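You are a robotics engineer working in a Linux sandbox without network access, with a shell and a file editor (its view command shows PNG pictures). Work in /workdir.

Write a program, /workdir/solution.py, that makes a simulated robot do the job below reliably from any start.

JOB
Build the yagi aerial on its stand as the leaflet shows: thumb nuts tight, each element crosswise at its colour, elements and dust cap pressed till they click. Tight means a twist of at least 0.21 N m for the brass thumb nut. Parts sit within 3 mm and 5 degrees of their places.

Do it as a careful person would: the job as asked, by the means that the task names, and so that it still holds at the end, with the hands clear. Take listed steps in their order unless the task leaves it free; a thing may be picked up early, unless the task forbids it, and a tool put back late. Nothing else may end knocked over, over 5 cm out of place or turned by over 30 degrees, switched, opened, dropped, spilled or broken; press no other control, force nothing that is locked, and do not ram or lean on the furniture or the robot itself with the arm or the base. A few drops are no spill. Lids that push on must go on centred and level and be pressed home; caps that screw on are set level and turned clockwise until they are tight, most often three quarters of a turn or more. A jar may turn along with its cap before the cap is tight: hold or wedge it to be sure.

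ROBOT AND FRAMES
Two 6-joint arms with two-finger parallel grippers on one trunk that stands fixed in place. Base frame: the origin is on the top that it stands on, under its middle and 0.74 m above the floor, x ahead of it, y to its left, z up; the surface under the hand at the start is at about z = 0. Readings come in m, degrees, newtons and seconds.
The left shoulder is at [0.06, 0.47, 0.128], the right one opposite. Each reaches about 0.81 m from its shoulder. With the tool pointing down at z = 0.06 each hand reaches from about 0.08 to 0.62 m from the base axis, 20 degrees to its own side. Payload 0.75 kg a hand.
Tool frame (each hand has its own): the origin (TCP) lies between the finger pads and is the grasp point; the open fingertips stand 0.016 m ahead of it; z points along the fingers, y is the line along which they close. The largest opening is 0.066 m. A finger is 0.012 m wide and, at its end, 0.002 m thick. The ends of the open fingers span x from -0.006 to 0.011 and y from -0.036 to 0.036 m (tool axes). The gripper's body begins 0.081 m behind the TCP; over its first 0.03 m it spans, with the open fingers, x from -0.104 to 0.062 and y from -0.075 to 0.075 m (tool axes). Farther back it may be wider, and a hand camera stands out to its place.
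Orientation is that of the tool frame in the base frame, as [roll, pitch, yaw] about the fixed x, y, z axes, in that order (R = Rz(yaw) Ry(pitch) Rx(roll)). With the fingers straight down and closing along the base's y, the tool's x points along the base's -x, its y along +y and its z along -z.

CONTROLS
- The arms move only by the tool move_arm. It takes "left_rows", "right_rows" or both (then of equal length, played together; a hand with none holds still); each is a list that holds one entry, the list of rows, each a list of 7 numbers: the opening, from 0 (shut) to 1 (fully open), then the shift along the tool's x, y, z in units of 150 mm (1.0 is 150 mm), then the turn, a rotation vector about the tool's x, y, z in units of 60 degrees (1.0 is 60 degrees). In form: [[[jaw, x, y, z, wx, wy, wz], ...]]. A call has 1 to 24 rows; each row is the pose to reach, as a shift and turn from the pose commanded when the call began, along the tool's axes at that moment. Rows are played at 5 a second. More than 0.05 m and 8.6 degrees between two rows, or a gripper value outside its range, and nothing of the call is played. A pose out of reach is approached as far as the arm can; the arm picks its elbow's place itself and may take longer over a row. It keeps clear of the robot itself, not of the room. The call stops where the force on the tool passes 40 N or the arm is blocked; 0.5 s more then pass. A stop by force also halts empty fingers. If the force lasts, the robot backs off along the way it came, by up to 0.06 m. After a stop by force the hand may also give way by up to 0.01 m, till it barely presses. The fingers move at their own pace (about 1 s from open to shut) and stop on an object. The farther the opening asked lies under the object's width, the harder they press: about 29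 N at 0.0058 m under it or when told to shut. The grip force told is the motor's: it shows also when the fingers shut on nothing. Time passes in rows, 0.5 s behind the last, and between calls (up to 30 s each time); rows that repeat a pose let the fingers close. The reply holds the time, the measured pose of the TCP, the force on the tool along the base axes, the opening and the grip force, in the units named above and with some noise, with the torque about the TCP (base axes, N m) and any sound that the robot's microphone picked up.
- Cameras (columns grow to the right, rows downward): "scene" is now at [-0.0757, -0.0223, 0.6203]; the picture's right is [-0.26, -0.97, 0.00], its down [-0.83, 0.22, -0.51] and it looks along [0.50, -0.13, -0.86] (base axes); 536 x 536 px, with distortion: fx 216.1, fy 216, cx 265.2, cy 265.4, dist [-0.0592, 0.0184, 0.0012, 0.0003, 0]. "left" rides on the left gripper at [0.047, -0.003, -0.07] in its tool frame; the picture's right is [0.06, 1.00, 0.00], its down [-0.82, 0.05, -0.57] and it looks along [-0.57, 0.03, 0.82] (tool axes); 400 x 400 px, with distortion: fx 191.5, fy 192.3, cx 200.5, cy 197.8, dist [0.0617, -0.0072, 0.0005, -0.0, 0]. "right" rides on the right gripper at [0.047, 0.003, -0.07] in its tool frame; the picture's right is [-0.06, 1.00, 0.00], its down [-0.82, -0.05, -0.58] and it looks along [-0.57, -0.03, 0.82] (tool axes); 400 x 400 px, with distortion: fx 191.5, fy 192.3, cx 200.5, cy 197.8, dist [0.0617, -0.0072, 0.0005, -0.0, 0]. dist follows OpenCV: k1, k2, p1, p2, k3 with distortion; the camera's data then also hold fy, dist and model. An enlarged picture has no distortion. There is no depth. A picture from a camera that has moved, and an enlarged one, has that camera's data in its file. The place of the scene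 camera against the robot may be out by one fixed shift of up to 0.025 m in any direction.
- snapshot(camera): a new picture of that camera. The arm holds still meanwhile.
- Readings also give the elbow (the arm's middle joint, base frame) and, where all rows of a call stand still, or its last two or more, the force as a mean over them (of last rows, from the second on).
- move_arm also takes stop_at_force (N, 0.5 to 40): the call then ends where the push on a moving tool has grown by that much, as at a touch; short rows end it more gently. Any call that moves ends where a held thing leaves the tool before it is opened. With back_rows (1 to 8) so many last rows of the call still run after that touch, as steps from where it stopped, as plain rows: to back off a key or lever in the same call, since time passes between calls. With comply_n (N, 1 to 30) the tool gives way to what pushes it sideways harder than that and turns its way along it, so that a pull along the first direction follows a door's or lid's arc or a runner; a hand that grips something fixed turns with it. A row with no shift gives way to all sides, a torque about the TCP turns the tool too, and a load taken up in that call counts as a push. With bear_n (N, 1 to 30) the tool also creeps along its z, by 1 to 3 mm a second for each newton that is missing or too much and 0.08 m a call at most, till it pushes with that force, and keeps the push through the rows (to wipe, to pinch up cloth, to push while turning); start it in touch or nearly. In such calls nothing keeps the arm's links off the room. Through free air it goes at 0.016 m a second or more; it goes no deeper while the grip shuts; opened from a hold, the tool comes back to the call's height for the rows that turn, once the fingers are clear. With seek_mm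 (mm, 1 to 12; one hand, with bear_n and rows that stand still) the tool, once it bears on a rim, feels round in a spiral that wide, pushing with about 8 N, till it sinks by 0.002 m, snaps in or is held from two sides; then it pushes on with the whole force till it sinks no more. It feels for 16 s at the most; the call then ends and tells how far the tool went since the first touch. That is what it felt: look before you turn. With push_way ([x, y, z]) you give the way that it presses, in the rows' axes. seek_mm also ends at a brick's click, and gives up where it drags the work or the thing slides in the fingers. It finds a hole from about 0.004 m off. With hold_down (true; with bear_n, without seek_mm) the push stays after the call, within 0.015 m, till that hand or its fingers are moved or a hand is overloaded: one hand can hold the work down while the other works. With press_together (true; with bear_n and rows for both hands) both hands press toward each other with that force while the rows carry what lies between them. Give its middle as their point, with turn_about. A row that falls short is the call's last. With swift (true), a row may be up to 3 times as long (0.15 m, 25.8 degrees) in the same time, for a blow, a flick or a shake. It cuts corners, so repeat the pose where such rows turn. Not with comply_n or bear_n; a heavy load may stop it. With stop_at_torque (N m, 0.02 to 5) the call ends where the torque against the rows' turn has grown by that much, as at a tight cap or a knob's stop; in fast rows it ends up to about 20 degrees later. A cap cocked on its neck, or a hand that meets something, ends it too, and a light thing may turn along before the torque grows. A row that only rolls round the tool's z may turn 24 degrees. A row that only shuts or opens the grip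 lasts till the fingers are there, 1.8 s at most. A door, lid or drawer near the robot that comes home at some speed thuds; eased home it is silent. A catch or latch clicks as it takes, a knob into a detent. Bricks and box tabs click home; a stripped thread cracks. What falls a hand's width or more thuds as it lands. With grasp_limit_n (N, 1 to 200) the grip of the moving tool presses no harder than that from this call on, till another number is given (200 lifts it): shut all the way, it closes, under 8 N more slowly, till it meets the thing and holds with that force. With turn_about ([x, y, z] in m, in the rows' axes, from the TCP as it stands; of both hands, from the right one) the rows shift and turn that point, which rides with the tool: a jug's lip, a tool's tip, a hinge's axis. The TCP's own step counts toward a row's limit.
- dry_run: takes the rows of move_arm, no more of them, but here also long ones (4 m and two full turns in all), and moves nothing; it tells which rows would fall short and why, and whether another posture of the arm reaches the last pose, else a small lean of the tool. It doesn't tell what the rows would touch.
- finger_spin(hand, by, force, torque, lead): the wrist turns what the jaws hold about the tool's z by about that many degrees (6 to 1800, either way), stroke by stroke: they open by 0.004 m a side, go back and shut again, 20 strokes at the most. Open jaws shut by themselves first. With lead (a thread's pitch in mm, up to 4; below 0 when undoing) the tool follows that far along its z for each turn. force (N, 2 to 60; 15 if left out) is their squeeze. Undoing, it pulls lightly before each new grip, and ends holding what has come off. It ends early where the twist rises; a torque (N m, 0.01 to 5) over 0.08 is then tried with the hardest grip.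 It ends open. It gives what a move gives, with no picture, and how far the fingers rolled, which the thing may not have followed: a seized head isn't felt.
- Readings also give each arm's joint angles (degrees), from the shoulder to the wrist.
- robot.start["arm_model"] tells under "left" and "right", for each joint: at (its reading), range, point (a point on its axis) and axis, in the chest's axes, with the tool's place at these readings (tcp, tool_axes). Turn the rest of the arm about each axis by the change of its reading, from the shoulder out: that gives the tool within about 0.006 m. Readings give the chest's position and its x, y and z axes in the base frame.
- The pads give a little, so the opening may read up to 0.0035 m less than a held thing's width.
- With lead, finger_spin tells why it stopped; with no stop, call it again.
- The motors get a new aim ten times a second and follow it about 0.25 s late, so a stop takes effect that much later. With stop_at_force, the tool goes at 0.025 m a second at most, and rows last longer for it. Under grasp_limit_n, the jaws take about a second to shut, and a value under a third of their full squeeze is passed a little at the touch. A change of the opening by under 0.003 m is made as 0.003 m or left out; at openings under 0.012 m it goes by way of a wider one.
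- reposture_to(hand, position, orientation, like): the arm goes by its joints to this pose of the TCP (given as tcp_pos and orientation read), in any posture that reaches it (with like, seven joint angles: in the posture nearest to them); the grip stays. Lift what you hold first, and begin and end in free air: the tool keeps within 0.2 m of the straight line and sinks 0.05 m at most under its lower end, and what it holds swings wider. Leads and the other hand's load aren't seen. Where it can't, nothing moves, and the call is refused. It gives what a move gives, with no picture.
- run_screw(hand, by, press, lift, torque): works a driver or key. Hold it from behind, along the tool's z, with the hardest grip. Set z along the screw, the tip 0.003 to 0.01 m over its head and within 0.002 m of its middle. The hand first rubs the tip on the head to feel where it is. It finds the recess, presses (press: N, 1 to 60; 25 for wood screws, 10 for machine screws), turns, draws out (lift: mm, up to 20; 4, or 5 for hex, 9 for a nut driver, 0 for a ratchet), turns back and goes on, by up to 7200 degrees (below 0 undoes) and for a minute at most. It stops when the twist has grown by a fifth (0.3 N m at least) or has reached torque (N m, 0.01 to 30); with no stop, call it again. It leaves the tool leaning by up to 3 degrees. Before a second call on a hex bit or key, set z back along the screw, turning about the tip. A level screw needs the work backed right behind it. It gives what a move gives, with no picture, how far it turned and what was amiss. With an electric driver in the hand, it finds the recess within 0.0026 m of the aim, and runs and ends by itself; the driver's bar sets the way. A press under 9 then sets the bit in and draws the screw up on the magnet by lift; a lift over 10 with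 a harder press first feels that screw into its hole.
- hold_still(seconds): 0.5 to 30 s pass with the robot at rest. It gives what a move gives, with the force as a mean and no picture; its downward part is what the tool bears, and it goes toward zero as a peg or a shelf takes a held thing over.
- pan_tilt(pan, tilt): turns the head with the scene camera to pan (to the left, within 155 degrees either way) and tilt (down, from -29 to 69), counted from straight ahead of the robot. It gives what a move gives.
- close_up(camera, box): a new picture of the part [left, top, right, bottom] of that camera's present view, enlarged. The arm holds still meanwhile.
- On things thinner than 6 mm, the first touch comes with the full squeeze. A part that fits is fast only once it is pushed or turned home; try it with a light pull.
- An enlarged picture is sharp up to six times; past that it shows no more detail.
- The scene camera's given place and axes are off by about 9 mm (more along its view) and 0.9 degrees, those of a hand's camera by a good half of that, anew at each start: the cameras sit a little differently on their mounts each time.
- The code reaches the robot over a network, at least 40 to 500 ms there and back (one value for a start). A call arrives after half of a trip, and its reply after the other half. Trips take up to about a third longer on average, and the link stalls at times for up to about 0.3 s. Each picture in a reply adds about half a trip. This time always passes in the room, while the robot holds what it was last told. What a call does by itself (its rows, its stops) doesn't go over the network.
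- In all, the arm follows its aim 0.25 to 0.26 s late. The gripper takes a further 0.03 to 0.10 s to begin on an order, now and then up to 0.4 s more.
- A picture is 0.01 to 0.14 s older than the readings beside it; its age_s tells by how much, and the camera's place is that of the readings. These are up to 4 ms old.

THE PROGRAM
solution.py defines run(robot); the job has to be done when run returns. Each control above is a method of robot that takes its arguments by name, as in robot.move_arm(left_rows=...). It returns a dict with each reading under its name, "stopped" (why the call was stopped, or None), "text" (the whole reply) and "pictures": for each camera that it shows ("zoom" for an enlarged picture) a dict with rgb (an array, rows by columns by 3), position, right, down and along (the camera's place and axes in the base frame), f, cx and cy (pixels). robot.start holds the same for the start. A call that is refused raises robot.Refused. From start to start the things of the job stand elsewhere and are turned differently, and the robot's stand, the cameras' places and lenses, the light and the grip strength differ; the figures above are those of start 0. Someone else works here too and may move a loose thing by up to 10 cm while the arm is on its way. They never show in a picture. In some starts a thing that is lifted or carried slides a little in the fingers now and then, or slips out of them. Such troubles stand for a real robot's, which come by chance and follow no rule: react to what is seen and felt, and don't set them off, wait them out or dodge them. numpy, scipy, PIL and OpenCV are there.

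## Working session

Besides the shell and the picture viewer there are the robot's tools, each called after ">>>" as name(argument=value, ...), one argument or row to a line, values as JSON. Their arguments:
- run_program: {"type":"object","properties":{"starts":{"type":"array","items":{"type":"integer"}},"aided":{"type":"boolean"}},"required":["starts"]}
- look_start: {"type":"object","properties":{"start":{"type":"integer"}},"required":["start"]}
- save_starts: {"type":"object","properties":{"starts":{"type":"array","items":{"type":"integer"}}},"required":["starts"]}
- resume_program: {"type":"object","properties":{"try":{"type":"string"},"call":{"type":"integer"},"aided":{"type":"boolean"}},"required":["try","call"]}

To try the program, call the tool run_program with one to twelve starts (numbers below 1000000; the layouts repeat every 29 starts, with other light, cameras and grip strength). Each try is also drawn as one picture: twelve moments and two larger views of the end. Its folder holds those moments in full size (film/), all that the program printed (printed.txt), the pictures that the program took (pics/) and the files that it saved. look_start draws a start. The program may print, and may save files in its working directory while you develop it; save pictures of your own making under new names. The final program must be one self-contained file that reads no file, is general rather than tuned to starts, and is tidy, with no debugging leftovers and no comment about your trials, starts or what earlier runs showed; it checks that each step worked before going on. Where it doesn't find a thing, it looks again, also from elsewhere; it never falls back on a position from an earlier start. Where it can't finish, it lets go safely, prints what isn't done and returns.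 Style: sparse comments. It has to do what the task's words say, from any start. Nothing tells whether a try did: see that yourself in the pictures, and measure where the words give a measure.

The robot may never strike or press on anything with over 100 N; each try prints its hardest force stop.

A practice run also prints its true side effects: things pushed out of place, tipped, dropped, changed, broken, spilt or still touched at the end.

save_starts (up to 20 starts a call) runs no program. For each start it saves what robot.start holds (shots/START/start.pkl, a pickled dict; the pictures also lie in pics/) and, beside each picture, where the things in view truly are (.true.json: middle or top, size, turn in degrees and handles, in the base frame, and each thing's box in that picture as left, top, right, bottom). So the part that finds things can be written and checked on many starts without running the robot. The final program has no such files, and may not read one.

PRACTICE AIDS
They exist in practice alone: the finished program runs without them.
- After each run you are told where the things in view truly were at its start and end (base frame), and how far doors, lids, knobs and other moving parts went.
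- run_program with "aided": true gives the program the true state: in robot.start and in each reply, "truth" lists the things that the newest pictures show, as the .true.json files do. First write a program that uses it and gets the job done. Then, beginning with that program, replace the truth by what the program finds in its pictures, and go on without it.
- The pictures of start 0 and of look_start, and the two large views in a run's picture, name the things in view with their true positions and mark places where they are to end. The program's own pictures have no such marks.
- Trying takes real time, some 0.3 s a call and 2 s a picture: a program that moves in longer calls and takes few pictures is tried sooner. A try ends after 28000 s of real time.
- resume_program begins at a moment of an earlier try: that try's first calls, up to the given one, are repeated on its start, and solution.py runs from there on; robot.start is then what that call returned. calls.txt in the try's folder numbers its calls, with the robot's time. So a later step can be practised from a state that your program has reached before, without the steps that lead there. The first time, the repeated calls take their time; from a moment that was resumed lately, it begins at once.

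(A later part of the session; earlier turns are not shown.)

```bash
cd /workdir; cat src/g_hands.py
```

```text
BACK = 0.035
PATIENCE = 3600


class Grasp:
    """A way to hold a part: the tool's pose in the part's frame, and the width between the fingers."""

    def __init__(self, point, approach, closing, width, cost=0.0, centre=3.2):
        self.T = frame(point, np.c_[np.cross(closing, approach), closing, approach]) @ frame(mm(-centre, 0, -16))
        self.width, self.cost, self.opening = width * MM, cost, (width + 14) * MM


def backed(T, distance):
    return T @ frame([0, 0, -distance])


def raised(T, height):
    return shifted(T, EZ * height)


def squared(hold, kind):
    """The hold with the part's sides flat on the pads."""
    closing = hold[1, :3]
    side = unit(closing * [1, 1, 0] if kind in COLOUR else closing * (abs(closing) == abs(closing).max()))
    return hold @ frame(R=rot(np.cross(side, closing)))


def fitting(kind, candidates, room=0.0014):
    """Grasps from (point, approach, closing, width, cost), either way round, where the fingers go past the part."""
    alone, centre = [Thing(kind, np.eye(4))], dict(nut=0.0, cap=2.0).get(kind, 3.2)
    found = [Grasp(point, approach, closing * side, width, cost, centre) for point, approach, closing, width, cost in candidates for side in (1, -1)]
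    return [g for g in found if gap(gripper(round(g.width / MM) + 5), g.T, alone) > room]


@functools.lru_cache(None)
def grasps(kind, turns=0, rare=False):
    """Ways to carry a part as it lies; the rare ones are for narrow places."""
    down, width = underside(kind, turns), 30 if kind == 'nut' else 16
    if kind in COLOUR and turns == 1:
        styles = [(mm(4.5, 0, 10 if kind == 'nut' else 7), EY, width, 0), (mm(3, 0, 7.3), EZ, 14.5, 0.5)]
    elif kind in COLOUR:
        styles = [(mm(0, 0, 12 if turns else 4 if kind == 'nut' else 5), rz(a * RAD)[:, 0], width, 0) for a in range(0, 180, 15)]
    elif turns:
        styles = [(mm(0, 0, -2.5), EY, 8, 0), (mm(0, 0, 12), EX, 12, 0)]
    elif kind == 'white':
        styles = [(mm(-3.2, 0, 11), EY, 24, 0.3), (mm(3.5, 0, 9), EZ, 42, 0), (mm(3, 0, 27), EY, 10, 1), (mm(2.5, 0, -7.5), EY, 8, 1.5)]
    else:
        styles = [(mm(3.6, 0, 14), EY, 18, 0), (mm(3, 0, 4), EZ, 32.6, 0.3), (mm(2.5, 0, -7.5), EY, 8, 1.2)]
        styles += [(mm(-2, 0, 6), EY, 18, 2.5)] * rare
    ranges = ((0, 8, -8, 20, -20, 33, -33, 45, -45), (0, 3), (0, 1.8, -3), (0, 14, -14)) if rare else ((0, 15, -15, 30, -30), (0, 2.5), (0,), (0,))
    candidates = []
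    for (point, closing, width, cost), tilt, rise, shift, lean in itertools.product(styles, *ranges):
        lift, aside = rise + 5 * abs(math.sin(tilt * RAD)), np.cross(closing, down)
        if (kind in ORDER or not (rise or shift or lean)) and not (rise and point[0] < 0):
            R = rot(closing * tilt * RAD) @ rot(aside * lean * RAD)
            candidates.append((point + (aside * shift - down * lift) * MM, R @ down, R @ closing, width,
                               cost + abs(tilt) / (30 if kind in ORDER else 5) + (rise + abs(shift)) / 3 + abs(lean) / 15 + rare))
    return fitting(kind, candidates, 0.0004 if rare else 0.0014)


@functools.lru_cache(None)
def tipping(kind, turns):
    """Ways to hold a part that lies wrong so that the hand can lay it down a quarter turn better."""
    point, width = dict(nut=(mm(2.5, 0, 5.5 + 2 * turns), 30), cap=(mm(2.5, 0, 2.5 + 3 * turns), 16)).get(kind, (mm(1, 0, -5.5), 8))
    return fitting(kind, [(point, ry(angle * RAD) @ underside(kind, turns), EY, width, abs(angle - 45) / 20) for angle in (45, 39, 51, 33, 57)])


@functools.lru_cache(None)
def slanted(kind):
    """Ways to take a lying element so that the hand can stand it up."""
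    found = []
    for tilt, cost in ((40, 0), (35, 0.3), (44, 0.3)):
        approach = np.array([math.cos(tilt * RAD), 0, -math.sin(tilt * RAD)])
        if kind == 'white':
            corner, wire = mm(-8, 0, 20.9), mm(0, 0, 13.7)
            point = corner + approach * ((wire - corner) @ approach - 3 * MM) + np.cross(EY, approach) * MM
        else:
            point = mm(4.2, 0, 15.8) + np.cross(EY, approach) * 5 * MM
        found.append(Grasp(point, approach, EY, 24 if kind == 'white' else 18, cost))
    return found


def levelled(part, T):
    """The nearest pose in which a part lies flat, and the angle to it."""
    turn = np.cross(T[:3, :3] @ underside(part.kind, tumbled(part.kind, T)), -EZ)
    middle = frame(apply(T, part.shape.solids[0].corners.mean(0)))
    return middle @ frame(R=rot(turn)) @ inv(middle) @ T, np.linalg.norm(turn)


class Hands(Cell):
    """Finding, taking and laying down loose things."""

    def __init__(self, robot):
        super().__init__(robot)
        self.lost, self.failures = [], 0

    def reachable(self, arm, T, opening, things, ask=False):
        """How free (up to 5 mm) the fingers are on their way in to T; below zero where they cannot go."""
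        qs = [arm.solve(backed(T, d)) for d in (0, BACK)]
        if any(q is None or q[4] < 0.22 or q[2] < 0.33 for q in qs):
            return -1.0
        hand = gripper(round(opening / MM / 2) * 2)
        if lowest(hand, T) < -0.001 or gap(hand, T, things, 0.002) < 0.0002:
            return -1.0
        tall = self.room(arm, qs[1], [t for t in things if t.hi[2] > 0.1], opening, 0.02) / 4
        room = min([gap(hand, backed(T, d), things, 0.005) for d in (0.003, 0.012, 0.024)] + [self.room(arm, qs[1], things, opening, 0.005), tall])
        for read in (arm.chain.fk(q) for q in qs if room > 0.0015):
            inward = unit(min((t.middle - read[:3, 3] for t in self.body), key=np.linalg.norm) * [1, 1, 0])
            if gap(hand, read, self.body, 0.04) < 0.04 and not (ask and arm.permitted(shifted(read, 0.002 * inward))):
                return -1.0
        return room

    def choices(self, T, options, things, arms=None, count=6):
        """The best (cost, arm, grasp) for a part at T."""
        ranked = []
        for arm, grasp in itertools.product(arms or self.arms, options):
            q = arm.solve(T @ grasp.T)
            if q is not None:
                lean = math.acos(min(1, -(T @ grasp.T)[2, 2]))
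                whim = self.dice.uniform(0, 0.7) * self.failures
                ranked.append((grasp.cost + 0.5 * lean + 0.15 * self.effort(q, arm.q) + max(0, 0.8 - q[2]) * 2 + whim, arm, grasp))
        found = []
        for cost, arm, grasp in sorted(ranked, key=lambda r: r[0]):
            if len(found) >= count and cost > sorted(f[0] for f in found)[count - 1]:
                break
            for spare, extra in ((14, 0), (9, 0.8), (6, 2)):
                fitted = copy.copy(grasp)
                fitted.opening = grasp.width + spare * MM
                room = self.reachable(arm, T @ grasp.T, fitted.opening, things, True)
                if room > 0.0015:
                    found.append((cost + extra + max(0, 0.0045 - room) * 700, arm, fitted))
                    if room > 0.003:
                        break
        return sorted(found, key=lambda f: f[0])[:count]

    def view(self, place, skip=0):
        """Brings a hand's camera over a place; returns that arm."""
        options, around = [], place + mm(*[[x, y, 2] for x in (-12, 0, 12) for y in (-12, 0, 12)])
        tall = [s for t in self.things() if t.kind != 'pole' and t.hi[2] > 0.015 and (t.built or t.kind not in STOCK) for s in t.solids]
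        for arm in sorted(self.arms, key=lambda a: np.linalg.norm(a.chain.base[:2] - place[:2])):
            for q in self.viewpoints(arm, place, (0.19,) if not skip else (0.19, 0.25)):
                eye = (arm.pose(q) @ arm.mount())[:3, 3]
                hidden = np.mean(np.any([s.hides(eye, around) for s in tall], 0))
                options.append((self.effort(q, arm.q) + 4 * hidden + 12 * (1 + arm.pose(q)[2, 2]), arm, q))
            if len(options) > 3:
                break
        options.sort(key=lambda o: o[0])
        for _, arm, q in options[min(skip * 5, len(options) - 1):]:
            if self.route(arm, q) is not None:
                arm.jaw = 1.0
                self.travel(arm, q)
                return arm
        return None

    def inspect(self, place, skip=0, span=0.2):
        """Looks closely at a place and what lies round it."""
        arm = self.view(place, skip)
        if arm:
            self.sight([arm.look(place, span)], place[:2], span * 1.4, True, arm.fingers())

    def weary(self):
        return max(arm.reply['clock'] for arm in self.arms) > PATIENCE

    def loose(self, kind):
        return [t for t in self.parts if t.kind == kind and not t.built]

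    def confirm(self, part):
        """Makes sure of a part's pose; false if it is not there."""
        for skip in range(3):
            if part not in self.parts or part.sure:
                break
            self.inspect(part.middle, skip + self.failures // 2)
        if part in self.parts and not part.sure:
            self.parts.remove(part)
        return part in self.parts

    def find(self, kind, near):
        """A loose part of this kind, closely seen."""
        def hiding_places():
            yield from list(self.lost)
            yield None
            yield from [t.middle for t in self.parts if not (t.sure or t.built) and COLOUR.get(t.kind, t.kind) == COLOUR.get(kind, kind)]
            yield from (np.array([0.15, y, 0.01]) for y in (0.62, -0.62))
            yield from (apply(self.stand.T, mm(x, 0, 10)) for x in (-20, 90, 400, 490, 250))
            yield from (np.array([x, y, 0.01]) for x, y in itertools.product((0.06, 0.3), (0.64, -0.64)))
            yield from (np.array([x, y * side, 0.01]) for side, x in zip((1, -1, 1, -1), (0.2, 0.33, 0.46, 0.1)) for y in np.arange(-0.6, 0.61, 0.15))
            yield None
        doubtful = []
        for place in hiding_places():
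            for _ in range(6):
                fresh = [t for t in self.loose(kind) if t.sure or sum(np.linalg.norm(t.middle - p) < 0.03 for p in doubtful) < 3]
                if not fresh or self.weary():
                    break
                part = min(fresh, key=lambda t: np.linalg.norm(t.middle - near) - 0.05 * t.sure)
                if self.confirm(part) and part.kind == kind:
                    self.lost = []
                    return part
                again = any(np.linalg.norm(part.middle - p) < 0.03 for p in doubtful)
                doubtful.append(part.middle)
                self.lost = self.lost[-3:] + [part.middle]
                if again and part not in self.parts and part.glimpsed > 1 and kind != 'black':
                    with contextlib.suppress(Trouble):
                        self.topple(part)
            if self.weary():
                break
            if place is None:
                self.survey()
            else:
                self.inspect(place, span=0.3)
        raise Trouble('no %s part is to be found' % kind)

    def refit(self, view, thing, T, slack, turn, covers):
        """The pose of a thing that should be within slack (m) of T."""
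        scale = view.pixels(MM, apply(T, thing.shape.solids[0].corners.mean(0)))
        paint = view.paint.get(PAINT.get(thing.kind, thing.kind))
        reaches = tuple(int(np.clip(k * scale, 3, 14)) for k in (3, 2, 1.2, 0.8))
        prior = doubt(slack, turn)
        fits = [fit_shape([view], thing.shape, T, prior, covers, reaches, paint)]
        if fits[0].score < 0.68:
            fits.append(best_fit(view, thing.shape, [T], 2 * slack / MM * scale, prior, covers, 1, reaches, paint))
        return max(fits, key=lambda fit: fit.score)

    def covers(self, arm, place, *without):
        near = [t for t in self.things(*without) if t.kind != 'pole' and max((t.lo - place).max(), (place - t.hi).max()) < 0.07]
        load = [s.moved(arm.pose() @ arm.hold) for s in arm.load.shape.solids] if arm.load else []
        return arm.fingers() + load + [s for t in near for s in t.solids]

    def pick(self, arm, part, grasp):
        arm.jaw = min(1.0, grasp.opening / WIDEST)
        self.travel(arm, arm.solve(backed(part.T @ grasp.T, BACK), 0))
        for distance in (0.02, 0.009):
            view, covers = arm.look(part.middle, 0.085), self.covers(arm, part.middle, part)
            fit = self.refit(view, part, part.T, 0.005, (1.5, 1.5, 5) if part.kind in COLOUR else 5, covers)
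            self.debug('pick', part.kind, arm.hand, 'score', fit.score, 'shift', between(part.T, fit.T) * [1e3, 1e3, 1e3, 57, 57, 57], 'low', lowest(part.shape, fit.T) * 1e3)
            if fit.score < (0.38 if tumbled(part.kind, part.T) else 0.48) or abs(fit.T[:3, 3] - part.T[:3, 3]).max() > 0.016:
                part.sure = False
                arm.move(backed(arm.pose(), 0.02))
                raise Trouble('the %s part is not where it was' % part.kind)
            flat, tilt = levelled(part, fit.T)
            if tilt < 6 * RAD:
                fit = self.refit(view, part, flat, 0.002, (0.1, 0.1, 3), covers)
            part.put(fit.T)
            arm.move(backed(part.T @ grasp.T, distance), 0.005)
        goal = part.T @ grasp.T
        arm.settle(backed(goal, 0.009))
        arm.move(goal, 0.003)
        miss = arm.settle(goal, 0.0009, tries=3)
        self.debug('   at', between(goal, arm.pose()) * [1e3, 1e3, 1e3, 57, 57, 57], arm.reply[arm.hand + '_wrist_force'])
        if miss > 0.0025:
            part.sure = False
            arm.move(backed(arm.pose(), 0.03), learn=False)
            raise Trouble('the fingers do not get round the %s part' % part.kind)
        width = arm.take(part)
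        self.debug('   width', width * 1e3, grasp.width * 1e3)
        if not grasp.width - 0.005 < width < grasp.width + 0.003:
            self.release(arm, grasp.opening)
            raise Trouble('the fingers missed the %s part' % part.kind)
        arm.move(raised(arm.pose(), 0.03))
        self.check_hold(arm)

    def check_hold(self, arm, turn=0.7, covers=()):
        """Measures how the load sits in the fingers; returns the view, in the base frame."""
        part = arm.load
        view = arm.look(apply(arm.hold, mm(0, 0, -4)), 0.1, True)
        covers = arm.fingers(True) + [s.moved(inv(arm.pose())) for s in covers]
        hold, pads = squared(arm.hold, part.kind), frame(mm(3, 0, 11))
        fit = self.refit(view, part, hold, 0.002, (1.2, turn, 1.2), covers)
        angles = (0, -10, 10, -22, 22, -35, 35) if fit.score < 0.62 else (0, -8, 8)
        slid = max((self.refit(view, part, pads @ frame(R=ry(a * RAD)) @ inv(pads) @ hold, 0.005, (2, 5, 2), covers) for a in angles), key=lambda f: f.score)
        self.debug('   hold', part.kind, fit.score, between(arm.hold, fit.T) * [1e3, 1e3, 1e3, 57, 57, 57], 'loose', slid.score, between(arm.hold, slid.T)[[0, 2, 4]] * [1e3, 1e3, 57])
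        fit = slid if slid.score > fit.score + 0.06 else fit
        if fit.score < 0.4 or arm.width < 0.004:
            raise Trouble('the %s part has slipped' % part.kind)
        arm.hold, view.pose = fit.T, arm.pose() @ view.pose
        return view

    def release(self, arm, opening, back=BACK):
        part = arm.load
        part.put(arm.pose() @ arm.hold)
        part.sure, arm.load = False, None
        arm.grip(opening)
        arm.move(backed(arm.pose(), back))

    def lay(self, arm, T, opening):
        part = arm.load
        self.travel(arm, arm.solve(raised(T, 0.025) @ inv(arm.hold), 0))
        self.check_hold(arm)
        arm.move(raised(T, 0.008) @ inv(arm.hold))
        arm.move(T @ inv(arm.hold), 0.003)
        self.release(arm, opening)
        part.put(T)
        part.sure = True

    def forget(self, thing, place):
        self.lost = [place * [1, 1, 0] + 0.01 * EZ]
        if thing is self.boom:
            self.boom = None
        else:
            self.parts.remove(thing)

    def put_back(self, arm):
        """Returns the load to where it was taken, or notes where it fell."""
        load = arm.load
        if arm.grip(0) < 0.004:
            arm.load = None
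            self.forget(load, arm.pose()[:3, 3])
            return
        T = load.T @ inv(arm.hold)
        if load is self.boom or self.reachable(arm, T, arm.width + 0.012, self.things()) < 0.002:
            T = raised(arm.origin, max(0, load.lo[2] - lowest(load.shape, arm.origin @ arm.hold)))
        self.travel(arm, arm.solve(raised(T, 0.03), 0))
        arm.move(raised(T, 0.001), 0.003)
        self.release(arm, arm.width + 0.012)

    def spots(self, part, near, extra=()):
        """Free places on the bench for a part, the nearest first."""
        things = self.things(part) + list(extra)
        places = [np.array([x, y, 0.0]) for x in np.arange(0.13, 0.48, 0.025) for y in np.arange(-0.6, 0.61, 0.04)]
        disc = Shape(0)
        disc.solids = [prism((0, 0), 0.036, 0.001, 0.02, 16)]
        return (p for p in sorted(places, key=lambda p: np.linalg.norm((p - near)[:2])) if gap(disc, frame(p), things, 0.012) >= 0.012)

    def carriers(self, part, options=None):
        """The best (cost, arm, grasp) of either arm for a part as it lies."""
        for family in [options] if options else (grasps(part.kind, tumbled(part.kind, part.T), rare) for rare in (False, True)):
            found = [c for arm in self.arms for c in self.choices(part.T, family, self.things(part), [arm], 5)]
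            if found:
                break
        return sorted(found, key=lambda c: c[0])

    def removal(self, part, carriers, takers, near, turns, extra=()):
        """The best (arm, grasp, pose) to lay a part where one of the takers, each (arm, grasp), can get it."""
        things, best = self.things(part), None
        for count, p in enumerate(self.spots(part, near, extra) if carriers else []):
            if best and count > best[1] + 12:
                break
            for yaw in np.arange(12) * 30 * RAD:
                T = resting(part.kind, p, yaw, turns)
                for taker, slant in takers:
                    q = taker.solve(T @ slant.T, 12 * RAD)
                    if q is None or q[4] < 0.5 or q[2] < 0.7:
                        continue
                    base = slant.cost + 2 * np.linalg.norm((p - near)[:2]) + 0.3 * abs(q[3]) + 0.1 * abs(q[5])
                    if best and base + carriers[0][0] > best[0] or self.reachable(taker, T @ slant.T, slant.opening + 0.01, things + list(extra)) < 0.004:
                        continue
                    for cost, arm, grasp in carriers:
                        there = arm.solve(T @ grasp.T)
                        if there is not None and there[2] > 0.5:
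                            cost += base + 0.15 * self.effort(there, arm.solve(part.T @ grasp.T)) + 0.3 * (arm is not taker) + max(0, 0.8 - there[2])
                            if (not best or cost < best[0]) and self.reachable(arm, T @ grasp.T, grasp.opening, things) > 0.003:
                                best = (cost, count, arm, grasp, T)
        return best and best[2:]

    def carry(self, part, arm, grasp, T):
        self.debug('restage', part.kind, arm.hand, 'width', grasp.width, 'open', grasp.opening, 'cost', grasp.cost, 'from', part.middle * 1e3, 'to', T[:3, 3] * 1e3, tumbled(part.kind, part.T), tumbled(part.kind, T))
        self.pick(arm, part, grasp)
        self.lay(arm, T, grasp.width + 0.012)

    def handles(self, kind, turns):
        """An (arm, grasp) of either arm that is of use for a part lying so."""
        return list(itertools.product(self.arms, tipping(kind, turns)[:2] if turns else grasps(kind)[:1]))

    def restage(self, part, takers, near, extra=()):
        """Moves a part to a better place, or else a neighbour that is in the way."""
        neighbours = [t for t in self.parts if t is not part and not t.built and gap(t.shape, t.T, [part], 0.035) < 0.035]
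        for thing in [part] + neighbours:
            turns = tumbled(thing.kind, thing.T)
            if thing is part or self.confirm(thing):
                plan = self.removal(thing, self.carriers(thing), takers if thing is part and not turns else self.handles(thing.kind, turns), near, turns,
                                    list(extra) + [Thing('boom', part.T, box_shape(0.1, 0.1, 0.1))] * (thing is not part))
                if plan:
                    return self.carry(thing, *plan)
        part.sure = False
        raise Trouble('no way to move the %s part' % part.kind)

    def tip(self, part, near):
        """Lays a part that lies wrong a quarter turn better, or else where that can be done."""
        turns = tumbled(part.kind, part.T)
        spins = [part.T @ frame(R=rz(a * RAD)) for a in range(0, 360, 180 if part.kind in ORDER else 30 if turns == 2 else 360)]
        part.put(min(spins, key=lambda T: min((c[0] for c in self.choices(T, tipping(part.kind, turns), self.things(part), count=1)), default=9)))
        plan = self.removal(part, self.carriers(part, tipping(part.kind, turns)), self.handles(part.kind, turns - 1), near, turns - 1)
        if plan:
            self.carry(part, *plan)
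            part.sure = False
        else:
            self.restage(part, None, near)

    def topple(self, part):
        """Pushes a part that stands on edge, or in a pose that is not made out, over with the shut fingertips."""
        things, options = self.things(part), []
        for arm, turn, side in itertools.product(self.arms, np.arange(8) * 45 * RAD, (0, math.pi)):
            yaw = heading(part.T[:, 0]) + turn
            way = rz(yaw)[:, 0]
            ends = [frame(part.middle + way * d + 0.019 * EZ, pointing(yaw + side)) for d in (-0.027 - 0.012 * abs(math.sin(turn)), 0, 0.01)]
            if all(self.reachable(arm, T, 0, things) > 0.002 for T in ends):
                room = gap(part.shape, shifted(part.T, way * 0.03 + 0.003 * EZ), things)
                cost = 3 * abs(math.sin(turn)) - 60 * room + 0.1 * self.effort(arm.solve(ends[0]), arm.q) + self.dice.uniform(0, 0.7) * self.failures
                options.append((cost, arm, way, ends))
        if not options:
            raise Trouble('no way to lay the %s part flat' % part.kind)
        _, arm, way, ends = min(options, key=lambda o: o[0])
        self.debug('topple', part.kind, arm.hand, part.middle * 1e3, way)
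        arm.jaw = 0.0
        self.travel(arm, arm.solve(backed(ends[0], BACK), 0))
        arm.move(ends[0], 0.006)
        arm.settle(ends[0], 0.0012, tries=2)
        arm.move(ends[2], 0.004, learn=False)
        arm.move(backed(ends[2], BACK))
        part.put(resting(part.kind, (part.middle + way * 0.018) * [1, 1, 0], 0))
        part.sure = False
        self.inspect(part.middle)

    def fetch(self, kind, takers, near):
        """Gets a part of this kind into the hand of one of the takers; returns that arm."""
        moved = 0
        for _ in range(7):
            part = self.find(kind, near)
            if on_edge(kind, part.T):
                self.topple(part)
                continue
            if tumbled(kind, part.T):
                self.tip(part, near)
                continue
            things = self.things(part)
            direct = [c for arm in self.arms for c in self.choices(part.T, [g for a, g in takers if a is arm], things, [arm], 1)]
            cost, arm, grasp = min(direct, key=lambda c: c[0], default=(99, None, None))
            self.debug('fetch', kind, part.middle * 1e3, 'cost', cost)
            if cost < 2.5 + 2 * moved:
                self.pick(arm, part, grasp)
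                return arm
            self.restage(part, takers if kind in ORDER else [(a, g) for a, g in takers if g is grasps(kind)[0]], near)
            moved += 1
        raise Trouble('the %s part is hard to get at' % kind)
```

```bash
cd /workdir; cat src/d_arm.py src/f_cell.py
```

```text
WIDEST = 0.066
LEAD = np.array([[-0.15, -1.9, -0.7, 0, 0, 0], [0.15, -0.1, 0, 0, 0, 0]]) * RAD
STIFFNESS = np.array([43, 265, 227, 10, 37, 10])


class Trouble(Exception):
    """A step did not work out."""


class Arm:
    """One arm: its readings, its errors as far as they are known, and moves that allow for joint friction."""

    def __init__(self, robot, hand):
        self.robot, self.hand = robot, hand
        self.chain = Chain(robot.start['arm_model'][hand], np.array(robot.start['chest position']))
        self.lens = robot.start['pictures'][hand]
        self.nominal_eye = inv(tool_pose(robot.start, hand)) @ camera_pose(self.lens)
        self.errors = np.zeros(18)
        self.lead, self.way = LEAD.copy(), np.zeros(6, int)
        self.synced, self.clicked, self.asked = False, False, {}
        self.jaw, self.load, self.hold, self.origin = 1.0, None, None, None
        self.note(robot.start)
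        self.aim, self.order = self.q.copy(), self.chain.fk(self.q)

    def angles(self, T):
        q = self.chain.ik(T)
        return self.chain.refined(self.q, T) if q is None or abs(q - self.q).max() > 0.02 else q

    def listen(self, reply):
        self.clicked |= bool(re.search('heard.*(snap|click)', reply.get('text', '')))
        return reply

    def note(self, reply):
        self.reply = self.listen(reply)
        self.q = np.array(reply[self.hand + '_joint angles'])[Chain.USED] * RAD
        self.q = self.angles(tool_pose(reply, self.hand))
        self.width = reply[self.hand + '_gripper_width']
        return reply

    def bent(self, q, errors=None):
        e = self.errors if errors is None else errors
        return e[:6] + e[6:12] * self.chain.weight(q)

    def pose(self, q=None, errors=None):
        q = self.q if q is None else q
        return self.chain.fk(q + self.bent(q, errors))

    def mount(self, errors=None):
        return nudged(self.nominal_eye, (self.errors if errors is None else errors)[12:])

    def slope(self, q):
        """How the camera's pose changes with each of the errors."""
        T, pts, axes = self.chain.links(q + self.bent(q))
        J = np.hstack([np.cross(axes, apply(T, self.mount()[:3, 3]) - pts), axes]).T
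        return np.hstack([J, J * self.chain.weight(q), np.kron(np.eye(2), T[:3, :3])])

    def solve(self, T, margin=4 * RAD):
        """The readings at which the tool is truly at T, or None."""
        q = self.chain.ik(T)
        if q is None:
            return None
        q = q - self.bent(q - self.bent(q))
        return q if self.chain.allows(q, margin) else None

    def sync(self):
        """Makes the commanded pose known again, by commanding the present one."""
        T = self.chain.fk(self.q)
        with contextlib.suppress(self.robot.Refused):
            self.note(self.robot.reposture_to(hand=self.hand, position=list(T[:3, 3]), like=self.reply[self.hand + '_joint angles'],
                                              orientation=list(Rotation.from_matrix(T[:3, :3]).as_euler('xyz', degrees=True))))
            self.aim, self.order, self.lead, self.synced = self.angles(T), T, LEAD.copy(), True

    def row(self, T):
        D = inv(self.order) @ T
        return np.r_[self.jaw, D[:3, 3] / 0.15, rotvec(D[:3, :3]) / RAD / 60].tolist()

    def play(self, rows, aim, order, **options):
        """Plays rows that end at the joint aim and the pose order; returns why they stopped, if they did."""
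        reply = self.note(self.robot.move_arm(**{self.hand + '_rows': [rows]}, **options))
        self.aim, self.order = aim, order
        if reply['stopped'] or 'out of reach' in reply['text']:
            self.aim, self.order, self.synced = self.q.copy(), tool_pose(reply, self.hand), False
            if not reply['stopped']:
                self.sync()
        return reply['stopped']

    def send(self, aims, **options):
        """Plays joint aims as rows."""
        legs = [step for a, b in zip([self.aim] + aims, aims) for step in self.chain.steps(a, b)]
        stop = self.play([self.row(T) for _, T in legs[:24]], *legs[:24][-1], **options)
        return self.send([q for q, _ in legs[24:]], **options) if legs[24:] and not stop else stop

    def permitted(self, T):
        """Whether the robot lets the tool come so near its own body."""
        key = tuple(np.round(np.r_[T[:3, 3] / 0.002, T[:3, 1:3].ravel() / 0.1]))
        if key not in self.asked:
            self.asked[key] = 'no clear posture' not in self.robot.dry_run(**{self.hand + '_rows': [[self.row(T)]]})['text']
        return self.asked[key]

    def follow(self, path, learn=True, **options):
        """Goes along a path of readings; each joint is led by what it lagged when it last went that way."""
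        before, aims, joints = self.q, [], np.arange(6)
        aim, at, way = self.aim, self.q, self.way
        for q in path:
            moving = (abs(q - at) > 0.04 * RAD) | (joints > 2)
            way = np.where(moving, (q > at) & (joints < 3), way)
            aim, at = np.where(moving, q + self.lead[way, joints], aim), np.where(moving, q, at)
            aims.append(aim)
        stop = self.send(aims + [aim], **options)
        self.way = way
        if learn and not stop:
            miss = path[-1] - self.q
            sure = (abs(self.q - before) > 0.05 * RAD) | (miss * (2 * way - 1) > 0) | (joints > 2)
            change = np.clip(aim - self.q - self.lead[way, joints], -0.6 * RAD, 0.6 * RAD)
            self.lead[way, joints] += sure * change * [0.4, 0.6, 0.5, 0.3, 0.3, 0.3]
            self.lead[1 - way, joints] += sure * change * [0.25, 0.1, 0.3, 0, 0, 0]
            self.synced &= bool(abs(self.lead - LEAD).max() < 1.7 * RAD)
        return stop

    def grip(self, width, **options):
        self.jaw = float(np.clip(width / WIDEST, 0, 1))
        self.send([self.aim], **options)
        return self.width

    def take(self, thing):
        self.grip(0)
        self.load, self.hold, self.origin = thing, inv(self.pose()) @ thing.T, self.pose()
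        return self.width

    def roll(self, angle, pace=23 * RAD, rest=0, **options):
        """Turns the last joint alone, clockwise as seen along the fingers."""
        count = int(np.clip(math.ceil(abs(angle) / pace), 1, 24 - rest))
        turns = np.cumsum([angle / count] * count + [0] * rest).tolist()
        rows = [[self.jaw, 0, 0, 0, 0, 0, turn / RAD / 60] for turn in turns]
        return self.play(rows, self.aim + np.eye(6)[5] * angle * self.chain.side, self.order @ frame(R=rz(angle)), **options)

    def line(self, T, step=0.01):
        """Readings along the straight way to T, or None."""
        start = self.pose()
        x = between(start, T)
        count = max(1, math.ceil(np.linalg.norm(x[:3]) / step), math.ceil(np.linalg.norm(x[3:]) / (step * 8)))
        path = [self.solve(nudged(start, x * k / count), RAD) for k in range(1, count + 1)]
        if any(q is None for q in path) or abs(np.diff([self.q] + path, axis=0)).max() > 1:
            return None
        return path

    def move(self, T, step=0.01, **options):
        path = self.line(T, step)
        if path is None:
            raise Trouble('a pose is out of reach')
        return self.follow(path, **options)

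    def settle(self, T, within=0.0007, point=(0, 0, 0), tries=5):
        """Corrects the tool's pose until this point of it is near where T has it; height counts half."""
        for left in range(tries, -1, -1):
            miss = np.linalg.norm((apply(self.pose(), point) - apply(T, point)) * [1, 1, 0.5])
            if miss < within or not left:
                return miss
            self.move(T, 0.02)

    def bear(self, T, force, point, stir=0.0):
        """Aims beyond T so far that this point of the tool presses straight down with about that force; it may circle by stir (m)."""
        circle = [self.solve(shifted(T, rz(a * RAD) @ EX * stir * (a < 400)), 0) for a in (range(0, 500, 60) if stir else (0, 0))]
        if any(q is None for q in circle):
            raise Trouble('a pose is out of reach')
        strain = self.chain.jacobian(circle[-1]).T @ np.r_[-EZ, np.cross(T[:3, :3] @ point, -EZ)] * force / STIFFNESS
        return self.follow([self.q + (circle[-1] + strain - self.q) * t for t in (0.4, 0.6, 0.8)] + [q + strain for q in circle], False)

    def look(self, place, span, held=False):
        """An enlarged view of span (m) round a place; with held, in the tool's frame."""
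        lens = self.lens
        p = apply(inv(self.mount() if held else self.pose() @ self.mount()), place)
        depth, side = max(p[2], 0.03), len(lens['rgb'])
        size = int(np.clip(span * lens['f'] / depth, side / 6, side))
        corner = np.clip([lens['cx'], lens['cy']] + lens['f'] * p[:2] / depth - size / 2, 0, side - size).astype(int).tolist()
        pic = self.listen(self.robot.close_up(camera=self.hand, box=corner + [c + size for c in corner]))['pictures']['zoom']
        self.q = self.angles(camera_pose(pic) @ inv(self.nominal_eye))
        return View(pic, self.mount() if held else self.pose() @ self.mount())

    def fingers(self, held=False):
        return [s if held else s.moved(self.pose()) for s in finger_solids(self.width)]


class Thing:
    def __init__(self, kind, T, shape=None, sure=False):
        self.kind, self.shape, self.sure = kind, shape or SHAPES[kind], sure
        self.built, self.clicked, self.glimpsed = False, False, 0
        self.put(T)

    def put(self, T):
        if self.kind in ORDER and T[2, 0] > 0.3:
            T = T @ frame(R=rz(math.pi))
        self.T, self.solids, self.points = T, [s.moved(T) for s in self.shape.solids], apply(T, self.shape.points)
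        self.lo, self.hi = self.points.min(0), self.points.max(0)
        self.middle = self.solids[0].corners.mean(0)


def fixture(kind, *solids):
    shape = Shape(0)
    shape.solids = list(solids)
    return Thing(kind, np.eye(4), shape)


def wires(solid, step):
    """Points on the lines between a solid's corners that lie on its surface."""
    P = [a + (b - a) * t for a, b in itertools.combinations(solid.corners, 2)
         for t in np.linspace(0, 1, 2 + int(np.linalg.norm(b - a) / step))]
    P = np.array(P)[solid.distance(np.array(P)) > -1e-4]
    return P[np.unique(np.floor(P / step), axis=0, return_index=True)[1]]


@functools.lru_cache(None)
def gripper(width):
    """The hand at this opening (mm), in the tool's frame."""
    s = Shape(0)
    lump = Solid([mm(x, y, z) for x, z in ((-30, -76), (-72, -72), (-110, -92), (-90, -145), (-30, -145)) for y in (-32, 32)])
    s.solids = finger_solids(width * MM) + [
        block(mm(-33, -39 - width / 2, -81), mm(29, 39 + width / 2, -54)), block(mm(-39, -79, -119), mm(39, 79, -77)),
        block(mm(30, -23, -108), mm(66, 23, -67)), block(mm(-43, -39, -230), mm(43, 39, -115)), lump]
    tips = mm(*[[x, side * (width / 2 + y), 16] for x in (-1.8, 3.2, 8.2) for y in (0, 2.3) for side in (-1, 1)])
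    s.points = np.vstack([tips] + [wires(solid, 0.008 if k < 2 else 0.02) for k, solid in enumerate(s.solids)])
    return s


def gap(shape, T, things, most=0.03):
    """The clearance between a shape at T and the things, up to most."""
    P = apply(T, shape.points)
    lo, hi, back = P.min(0), P.max(0), inv(T)
    for thing in things:
        if (thing.lo - hi).max() > most or (lo - thing.hi).max() > most:
            continue
        near = P[((P > thing.lo - most) & (P < thing.hi + most)).all(1)]
        if len(near):
            most = min(most, *(solid.distance(near).min() for solid in thing.solids))
        near = apply(back, thing.points[((thing.points > lo - most) & (thing.points < hi + most)).all(1)])
        if len(near):
            most = min(most, *(solid.distance(near).min() for solid in shape.solids))
    return most


class Cell:
    """The robot, what is known of its bench, and safe ways across it."""

    def __init__(self, robot):
        self.robot = robot
        self.arms = [Arm(robot, hand) for hand in ('left', 'right')]
        self.body = [fixture('trunk', prism((0, 0), 0.06, 0, 0.04)), fixture('pole', prism((0, 0), 0.035, 0, 0.7))]
        self.body += [fixture('base', prism(arm.chain.base, 0.112, 0, 0.021, 8), prism(arm.chain.base, 0.08, 0, 0.17)) for arm in self.arms]
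        self.furniture, self.parts, self.stand, self.boom = [], [], None, None
        self.scene_error, self.dice = np.eye(4), np.random.default_rng(0)

    def things(self, *without):
        every = self.body + self.furniture + [self.stand, self.boom] + self.parts
        return [t for t in every if t is not None and t not in without and all(t is not arm.load for arm in self.arms)]

    def room(self, arm, q, things, width=None, most=0.03):
        """The clearance of hand, forearm and load at these readings."""
        T, pts, _ = arm.chain.links(q + arm.bent(q))
        hand = gripper(round((arm.width if width is None else width) / MM / 2) * 2)
        least = gap(hand, T, things, min(most, lowest(hand, T)))
        forearm = np.linspace(pts[2], pts[3], 6)
        least = min([least] + [s.distance(forearm).min() - 0.04 for t in things if t.hi[2] > 0.2 for s in t.solids])
        if arm.load is not None:
            least = gap(arm.load.shape, T @ arm.hold, things, min(least, lowest(arm.load.shape, T @ arm.hold)))
        return least

    def route(self, arm, goal, start=None):
        """Readings to pass on the way to goal, or None."""
        start, things = arm.q if start is None else start, self.things()
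        ends = [(arm.pose(q), self.room(arm, q, things)) for q in (start, goal)]

        def free(a, b, margin=0.025):
            count = max(2, int(abs((b - a) * [3, 3, 2, 1, 1, 1]).max() / (0.04 if arm.load is self.boom else 0.07)))
            for t in sorted(np.arange(1, count + 1) / count, key=lambda t: abs(t - 0.5)):
                q = a + (b - a) * t
                T = arm.pose(q)
                need = min([margin] + [room - 0.002 + 10 * margin * np.linalg.norm(T[:3, 3] - U[:3, 3]) for U, room in ends])
                if self.room(arm, q, things) < need:
                    return False
            return True

        def above(T, height):
            qs = (arm.solve(frame([*(T[:2, 3] + (arm.chain.base[:2] - T[:2, 3]) * k), max(height, T[2, 3])], T[:3, :3]), RAD) for k in (0, 0.15))
            return next((q for q in qs if q is not None), None)

        def ways():
            yield []
            for height in (0.11, 0.17, 0.24):
                up, over = (above(T, height) for T, _ in ends)
                yield from ([up], [over], [up, over])
            up, over = (above(T, 0.15) for T, _ in ends)
            for x, y, z in itertools.product((0.29, 0.25, 0.32), (0.15, 0.3, 0.0), (0.17, 0.23)):
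                middle = arm.solve(frame([x, y * np.sign(arm.chain.base[1]), z], pointing(0)), 0)
                if middle is not None:
                    turn = [np.r_[middle[:5], q[5]] for q in (start, goal)]
                    yield from ([up, *turn, over], [up, turn[0], over], [up, turn[1], over])
        for way in ways():
            path = [start] + [q for q in way if q is not None] + [goal]
            if all(free(a, b) for a, b in zip(path, path[1:])):
                return path[1:]
        for margin in (0.022, 0.012):
            path = self.explore(arm, start, goal, functools.partial(free, margin=margin))
            if path:
                return path
        return None

    def explore(self, arm, start, goal, free):
        """Grows a tree of free moves from either end till the two meet."""
        trees = [[start]], [[goal]]
        for k in range(1200):
            mine, other = trees[k % 2], trees[1 - k % 2]
            branch = mine[-self.dice.integers(min(len(mine), 8)) - 1] if k % 4 < 2 else mine[self.dice.integers(len(mine))]
            q = branch[-1] + self.dice.normal(0, [0.2, 0.15, 0.2, 0.3, 0.3, 0.6]) * self.dice.uniform(0.1, 1.3)
            if arm.chain.allows(q, 0.1) and q[4] > 0.3 and q[2] > 0.35 and abs(q[3]) < 2.4 and free(branch[-1], q):
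                mine.append(branch + [q])
                nearest = min(other, key=lambda b: self.effort(b[-1], q))
                if free(q, nearest[-1]):
                    path, short = (mine[-1] + nearest[::-1])[::1 - 2 * (k % 2)], [0]
                    while short[-1] < len(path) - 1:
                        at = short[-1]
                        short.append(next(j for j in range(len(path) - 1, at, -1) if j == at + 1 or free(path[at], path[j])))
                    return [path[j] for j in short[1:]]
        return None

    def travel(self, arm, goal):
        for other in self.arms:
            if other is not arm:
                self.park(other)
        self.drive(arm, goal)

    def drive(self, arm, goal):
        if not arm.synced:
            arm.sync()
        path = goal is not None and self.route(arm, goal)
        if not path:
            raise Trouble('no free way for the %s arm' % arm.hand)
        stop = arm.follow(path)
        if stop:
            raise Trouble(stop)

    def park(self, arm):
        goal = np.array([-72, -17, 94, 0, 103, 0]) * RAD
        if abs(arm.q - goal).max() > 0.1:
            self.drive(arm, goal)

    def viewpoints(self, arm, place, distances=(0.19,), leans=(0, -25, 20), step=30):
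        """Readings at which the camera has place just above its fingers."""
        things = self.things()
        for distance, lean, yaw in itertools.product(distances, leans, range(0, 360, step)):
            T = frame(R=pointing(yaw * RAD, lean * RAD))
            T[:3, 3] = place - apply(T @ arm.mount(), unit(np.array([0, -0.36, 1])) * distance)
            q = arm.solve(T)
            if q is not None and q[4] > 0.3 and self.room(arm, q, things) > 0.028:
                yield q

    def effort(self, a, b):
        return float(abs((a - b) * [1.5, 1.5, 1, 1, 1, 1]).max())

    def solids(self, *kinds):
        return [s for t in self.things() if t.kind in kinds for s in t.solids]

    def floor(self, p):
        low = [self.stand.solids[0]] + [t.solids[0] for t in self.furniture if t.hi[2] < 0.03]
        return max([0.0] + [s.corners[:, 2].max() for s in low if s.distance(np.r_[p[:2], 0.004]) < 0])

    def scene_views(self, pans=(0, 28, -28)):
        spots = {0: [(0.3, 0.2), (0.3, -0.2), (0.55, 0), (0.15, 0)], 28: [(0.2, 0.55), (0.48, 0.5)], -28: [(0.2, -0.55), (0.48, -0.5)]}
        views = []
        for arm in self.arms:
            self.park(arm)
        for pan in pans:
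            self.robot.pan_tilt(pan=pan, tilt=56)
            whole = self.robot.snapshot(camera='scene')['pictures']['scene']
            view = View(whole, self.scene_error @ camera_pose(whole))
            for spot in spots[pan]:
                size = int(view.f * 0.8)
                corner = np.clip(view.project([*spot, 0]) - size / 2, 0, view.w - size).astype(int).tolist()
                pic = self.robot.close_up(camera='scene', box=corner + [c + size for c in corner])['pictures']['zoom']
                views.append(View(pic, self.scene_error @ camera_pose(pic)))
        return views

    def find_fixtures(self):
        for _ in range(3):
            views = self.scene_views()
            T = find_stand(views[:4], self.solids('trunk', 'base'))
            if T is not None:
                break
        else:
            raise Trouble('the stand is not to be seen')
        self.stand = Thing('stand', frame([*T[:2, 3], 0], rz(heading(T[:, 0]))))
        self.scene_error = self.stand.T @ inv(T)
        for view in views:
            view.pose = self.scene_error @ view.pose
        self.survey(views)

    def survey(self, views=None):
        """Finds everything that the head's camera shows."""
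        views = views or self.scene_views()
        if self.boom is None or not self.boom.built:
            T = find_boom(views, self.solids('trunk', 'base', 'stand'))
            if T is not None:
                self.boom = Thing('boom', frame([*T[:2, 3], 0.02], rz(heading(T[:, 0]))))
        if not self.furniture:
            self.furniture = [Thing('furniture', T, shape) for shape, T in find_furniture(views, self.solids('trunk', 'base', 'boom'))]
        self.sight(views, (0.3, 0), 1.5, False)

    def sight(self, views, centre, size, close, covers=()):
        """Brings the list of loose parts in line with what these views show."""
        things = [t for t in self.things() if t.kind != 'pole']
        big = [s for t in things if t.kind not in STOCK or t.built for s in t.solids] + list(covers)
        hidden = [s for t in things if t.built or t.kind in ('trunk', 'base', 'boom') or t.hi[2] > 0.1 for s in t.solids] + list(covers)
        spots = [(colour, p, view) for view in views for colour, p in blobs(view, hidden)]
        if not any(t.kind == 'black' and (t.built or t.sure and np.linalg.norm(t.middle[:2] - centre) > size) for t in self.parts):
            spots += [('black', p, min(views, key=lambda v: abs(v.project(p) - v.w / 2).max())) for p in dark_spots(views, centre, size, hidden)]
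        found = []
        for colour, p, view in sorted(spots, key=lambda s: abs(s[2].project(s[1]) - s[2].w / 2).max()):
            if any(colour == c and np.linalg.norm(p - t.middle) < (0.012 if close else 0.022) for c, t, _ in found):
                continue
            kind, fit = recognise(view, colour, p, big, self.floor)
            if fit.score > 0.52 and fit.shown > 0.4 or colour != 'black' and fit.score > 0.3:
                sure = close and fit.shown > 0.65 and fit.score > 0.6 and view.pixels(MM, p) > 1.2
                sunk, back = max(0, -lowest(SHAPES[kind], fit.T)), view.eye - fit.T[:3, 3]
                found.append((colour, Thing(kind, shifted(fit.T, back * sunk / back[2]), sure=bool(sure)), fit.score))
        blacks = sorted((f for f in found if f[0] == 'black'), key=lambda f: -f[2])
        found = [thing for colour, thing, _ in found if colour != 'black'] + [f[1] for f in blacks[:1]]

        def exposed(thing):
            P = thing.solids[0].corners
            return any(v.inside(v.project(P), 6).all() and not any(s.hides(v.eye, P, 0.003).any() for s in big) for v in views)
        for old in [t for t in self.things() if t.kind in STOCK and not t.built]:
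            alike = [t for t in found if COLOUR.get(t.kind, t.kind) == COLOUR.get(old.kind, old.kind)]
            twin = min(alike, key=lambda t: np.linalg.norm(t.middle - old.middle), default=None)
            apart = 1.0 if twin is None else np.linalg.norm(twin.middle - old.middle)
            if apart < 0.024:
                found.remove(twin)
                old.glimpsed += close
                if twin.sure or not (old.sure and apart < 0.016 or close):
                    old.kind, old.shape, old.sure = twin.kind, twin.shape, twin.sure
                    old.put(twin.T)
            elif exposed(old) and (close or old.kind != 'black' or twin):
                self.parts.remove(old)
        self.parts += found

    def measure_fingers(self, arm):
        """Where the camera sits against the fingertips: (pose in the tool's frame, information)."""
        results = []
        for width in (0.04, WIDEST):
            arm.grip(width)
            view = arm.look(mm(0, 0, 8), 0.09, True)
            guesses = [frame(view.pose[:3, 2] * depth) for depth in np.arange(-0.015, 0.016, 0.005)]
            fit = best_fit(view, finger_shape(arm.width), guesses, 45, doubt(0.01, 0.6))
            if fit.score > 0.4:
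                results.append((inv(fit.T) @ view.pose, about(fit.info, fit.T[:3, 3], view.eye)))
        return results

    def calibrate(self):
        """Learns each arm's errors and the stand's true place from views of the stand."""
        sigma = np.r_[np.array([1.2, 1.2, 1.2, 2.5, 2.5, 2.5]) * RAD, np.array([0.01, 0.06, 0.1, 0.5, 0.5, 0.5]) * RAD, [0.006] * 3, [0.6 * RAD] * 3]
        prior = np.diag(np.r_[sigma, sigma, 0.03, 0.03, 0.0004, 0.03 * RAD, 0.03 * RAD, 1.5 * RAD] ** -2.0)
        first, mounts, sights, fit_floor = self.stand.T, [], [], np.linalg.inv(doubt(0.0005, 0.12))

        def rows(k, q):
            arm, J = self.arms[k], np.zeros((6, 42))
            J[:, 18 * k:18 * k + 18], J[:, 36:] = arm.slope(q), -np.eye(6)
            J[:3, 39:] = -np.cross(np.eye(3), (arm.pose(q) @ arm.mount())[:3, 3] - self.stand.T[:3, 3]).T
            return J

        def adjust():
            for _ in range(4):
                x = np.r_[self.arms[0].errors, self.arms[1].errors, between(first, self.stand.T)]
                terms = [(np.eye(6, 42, 18 * k + 12), between(self.arms[k].mount(), M), W) for k, M, W in mounts]
                terms += [(rows(k, q), between(self.arms[k].pose(q) @ self.arms[k].mount(), self.stand.T @ M), W) for k, q, M, W in sights]
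                H, g = prior.copy(), -prior @ x
                for J, r, W in terms:
                    W = W / max(1, (r @ W @ r / 20) ** 0.5)
                    H, g = H + J.T @ W @ J, g + J.T @ W @ r
                step = np.linalg.solve(H, g)
                for k, arm in enumerate(self.arms):
                    arm.errors = arm.errors + step[18 * k:18 * k + 18]
                before = self.stand.T
                self.stand.put(nudged(before, step[36:]))
                self.scene_error = self.stand.T @ inv(before) @ self.scene_error
                for thing in self.furniture + self.parts + [self.boom] * bool(self.boom):
                    thing.put(self.stand.T @ inv(before) @ thing.T)
            return np.linalg.inv(H)

        def floored(info, floor):
            return np.linalg.inv(np.linalg.inv(info + doubt(1, 60)) + floor)
        cov = adjust()
        for k, arm in enumerate(self.arms):
            options = [(q, x) for x in (45, 130, 425) for q in self.viewpoints(arm, apply(self.stand.T, mm(x, 0, 25)), (0.22,), (0, -30, 30, -50), 30)
                       if arm.pose(q)[2, 3] > 0.115 and self.room(arm, q, self.things(), most=0.06) > 0.055]
            good = 0
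            while options and good < 10:
                def gain(option):
                    J = rows(k, option[0])
                    return np.linalg.slogdet(np.eye(6) + np.linalg.solve(4 * fit_floor, J @ cov @ J.T))[1] - 1.2 * self.effort(arm.q, option[0])
                q, x = options.pop(int(np.argmax([gain(o) for o in options])))
                self.travel(arm, q)
                if not any(m[0] == k for m in mounts):
                    mounts += [(k, M, floored(info, fit_floor / 4)) for M, info in self.measure_fingers(arm)]
                    cov = adjust()
                mark = apply(self.stand.T, mm(x, 0, 25))
                view = arm.look(mark, 0.26)
                J = rows(k, arm.q)
                vague = np.linalg.inv(about(np.linalg.inv(J @ cov @ J.T + fit_floor), view.eye, mark))
                spread = np.sqrt(np.diag(vague)[:3].max())
                offsets = [np.zeros(6)] + list(self.dice.multivariate_normal(np.zeros(6), vague, 40 if spread > 0.004 else 0))
                guesses = [nudged(frame(mark), d) @ inv(frame(mark)) @ self.stand.T for d in offsets]
                covers = arm.fingers() + self.solids('boom')
                fit = best_fit(view, SHAPES['stand'], guesses, view.pixels(0.008 + 3 * spread, mark),
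                               about(np.linalg.inv(vague * 4), mark, self.stand.T[:3, 3]), covers, 5, (12, 8, 5, 3))
                if fit.score > 0.5:
                    good += 1
                    sights.append((k, arm.q, inv(fit.T) @ view.pose, floored(about(fit.info, fit.T[:3, 3], view.eye), fit_floor)))
                    cov = adjust()
                self.debug('cal', arm.hand, x, 'score', fit.score, 'spread', spread * 1e3, 'miss', (apply(fit.T, mm(x, 0, 25)) - mark) * 1e3)
            if good < 4 or not any(m[0] == k for m in mounts):
                raise Trouble('the %s camera does not make out the stand' % arm.hand)
        self.debug('errors', [np.r_[a.errors[:12] / RAD, a.errors[12:15] * 1e3, a.errors[15:] / RAD] for a in self.arms], self.stand.T[:3, 3] * 1e3)
        self.debug('resid', np.array([between(self.arms[k].pose(q) @ self.arms[k].mount(), self.stand.T @ M) for k, q, M, W in sights]).std(0) * [1e3, 1e3, 1e3, 57, 57, 57])
```

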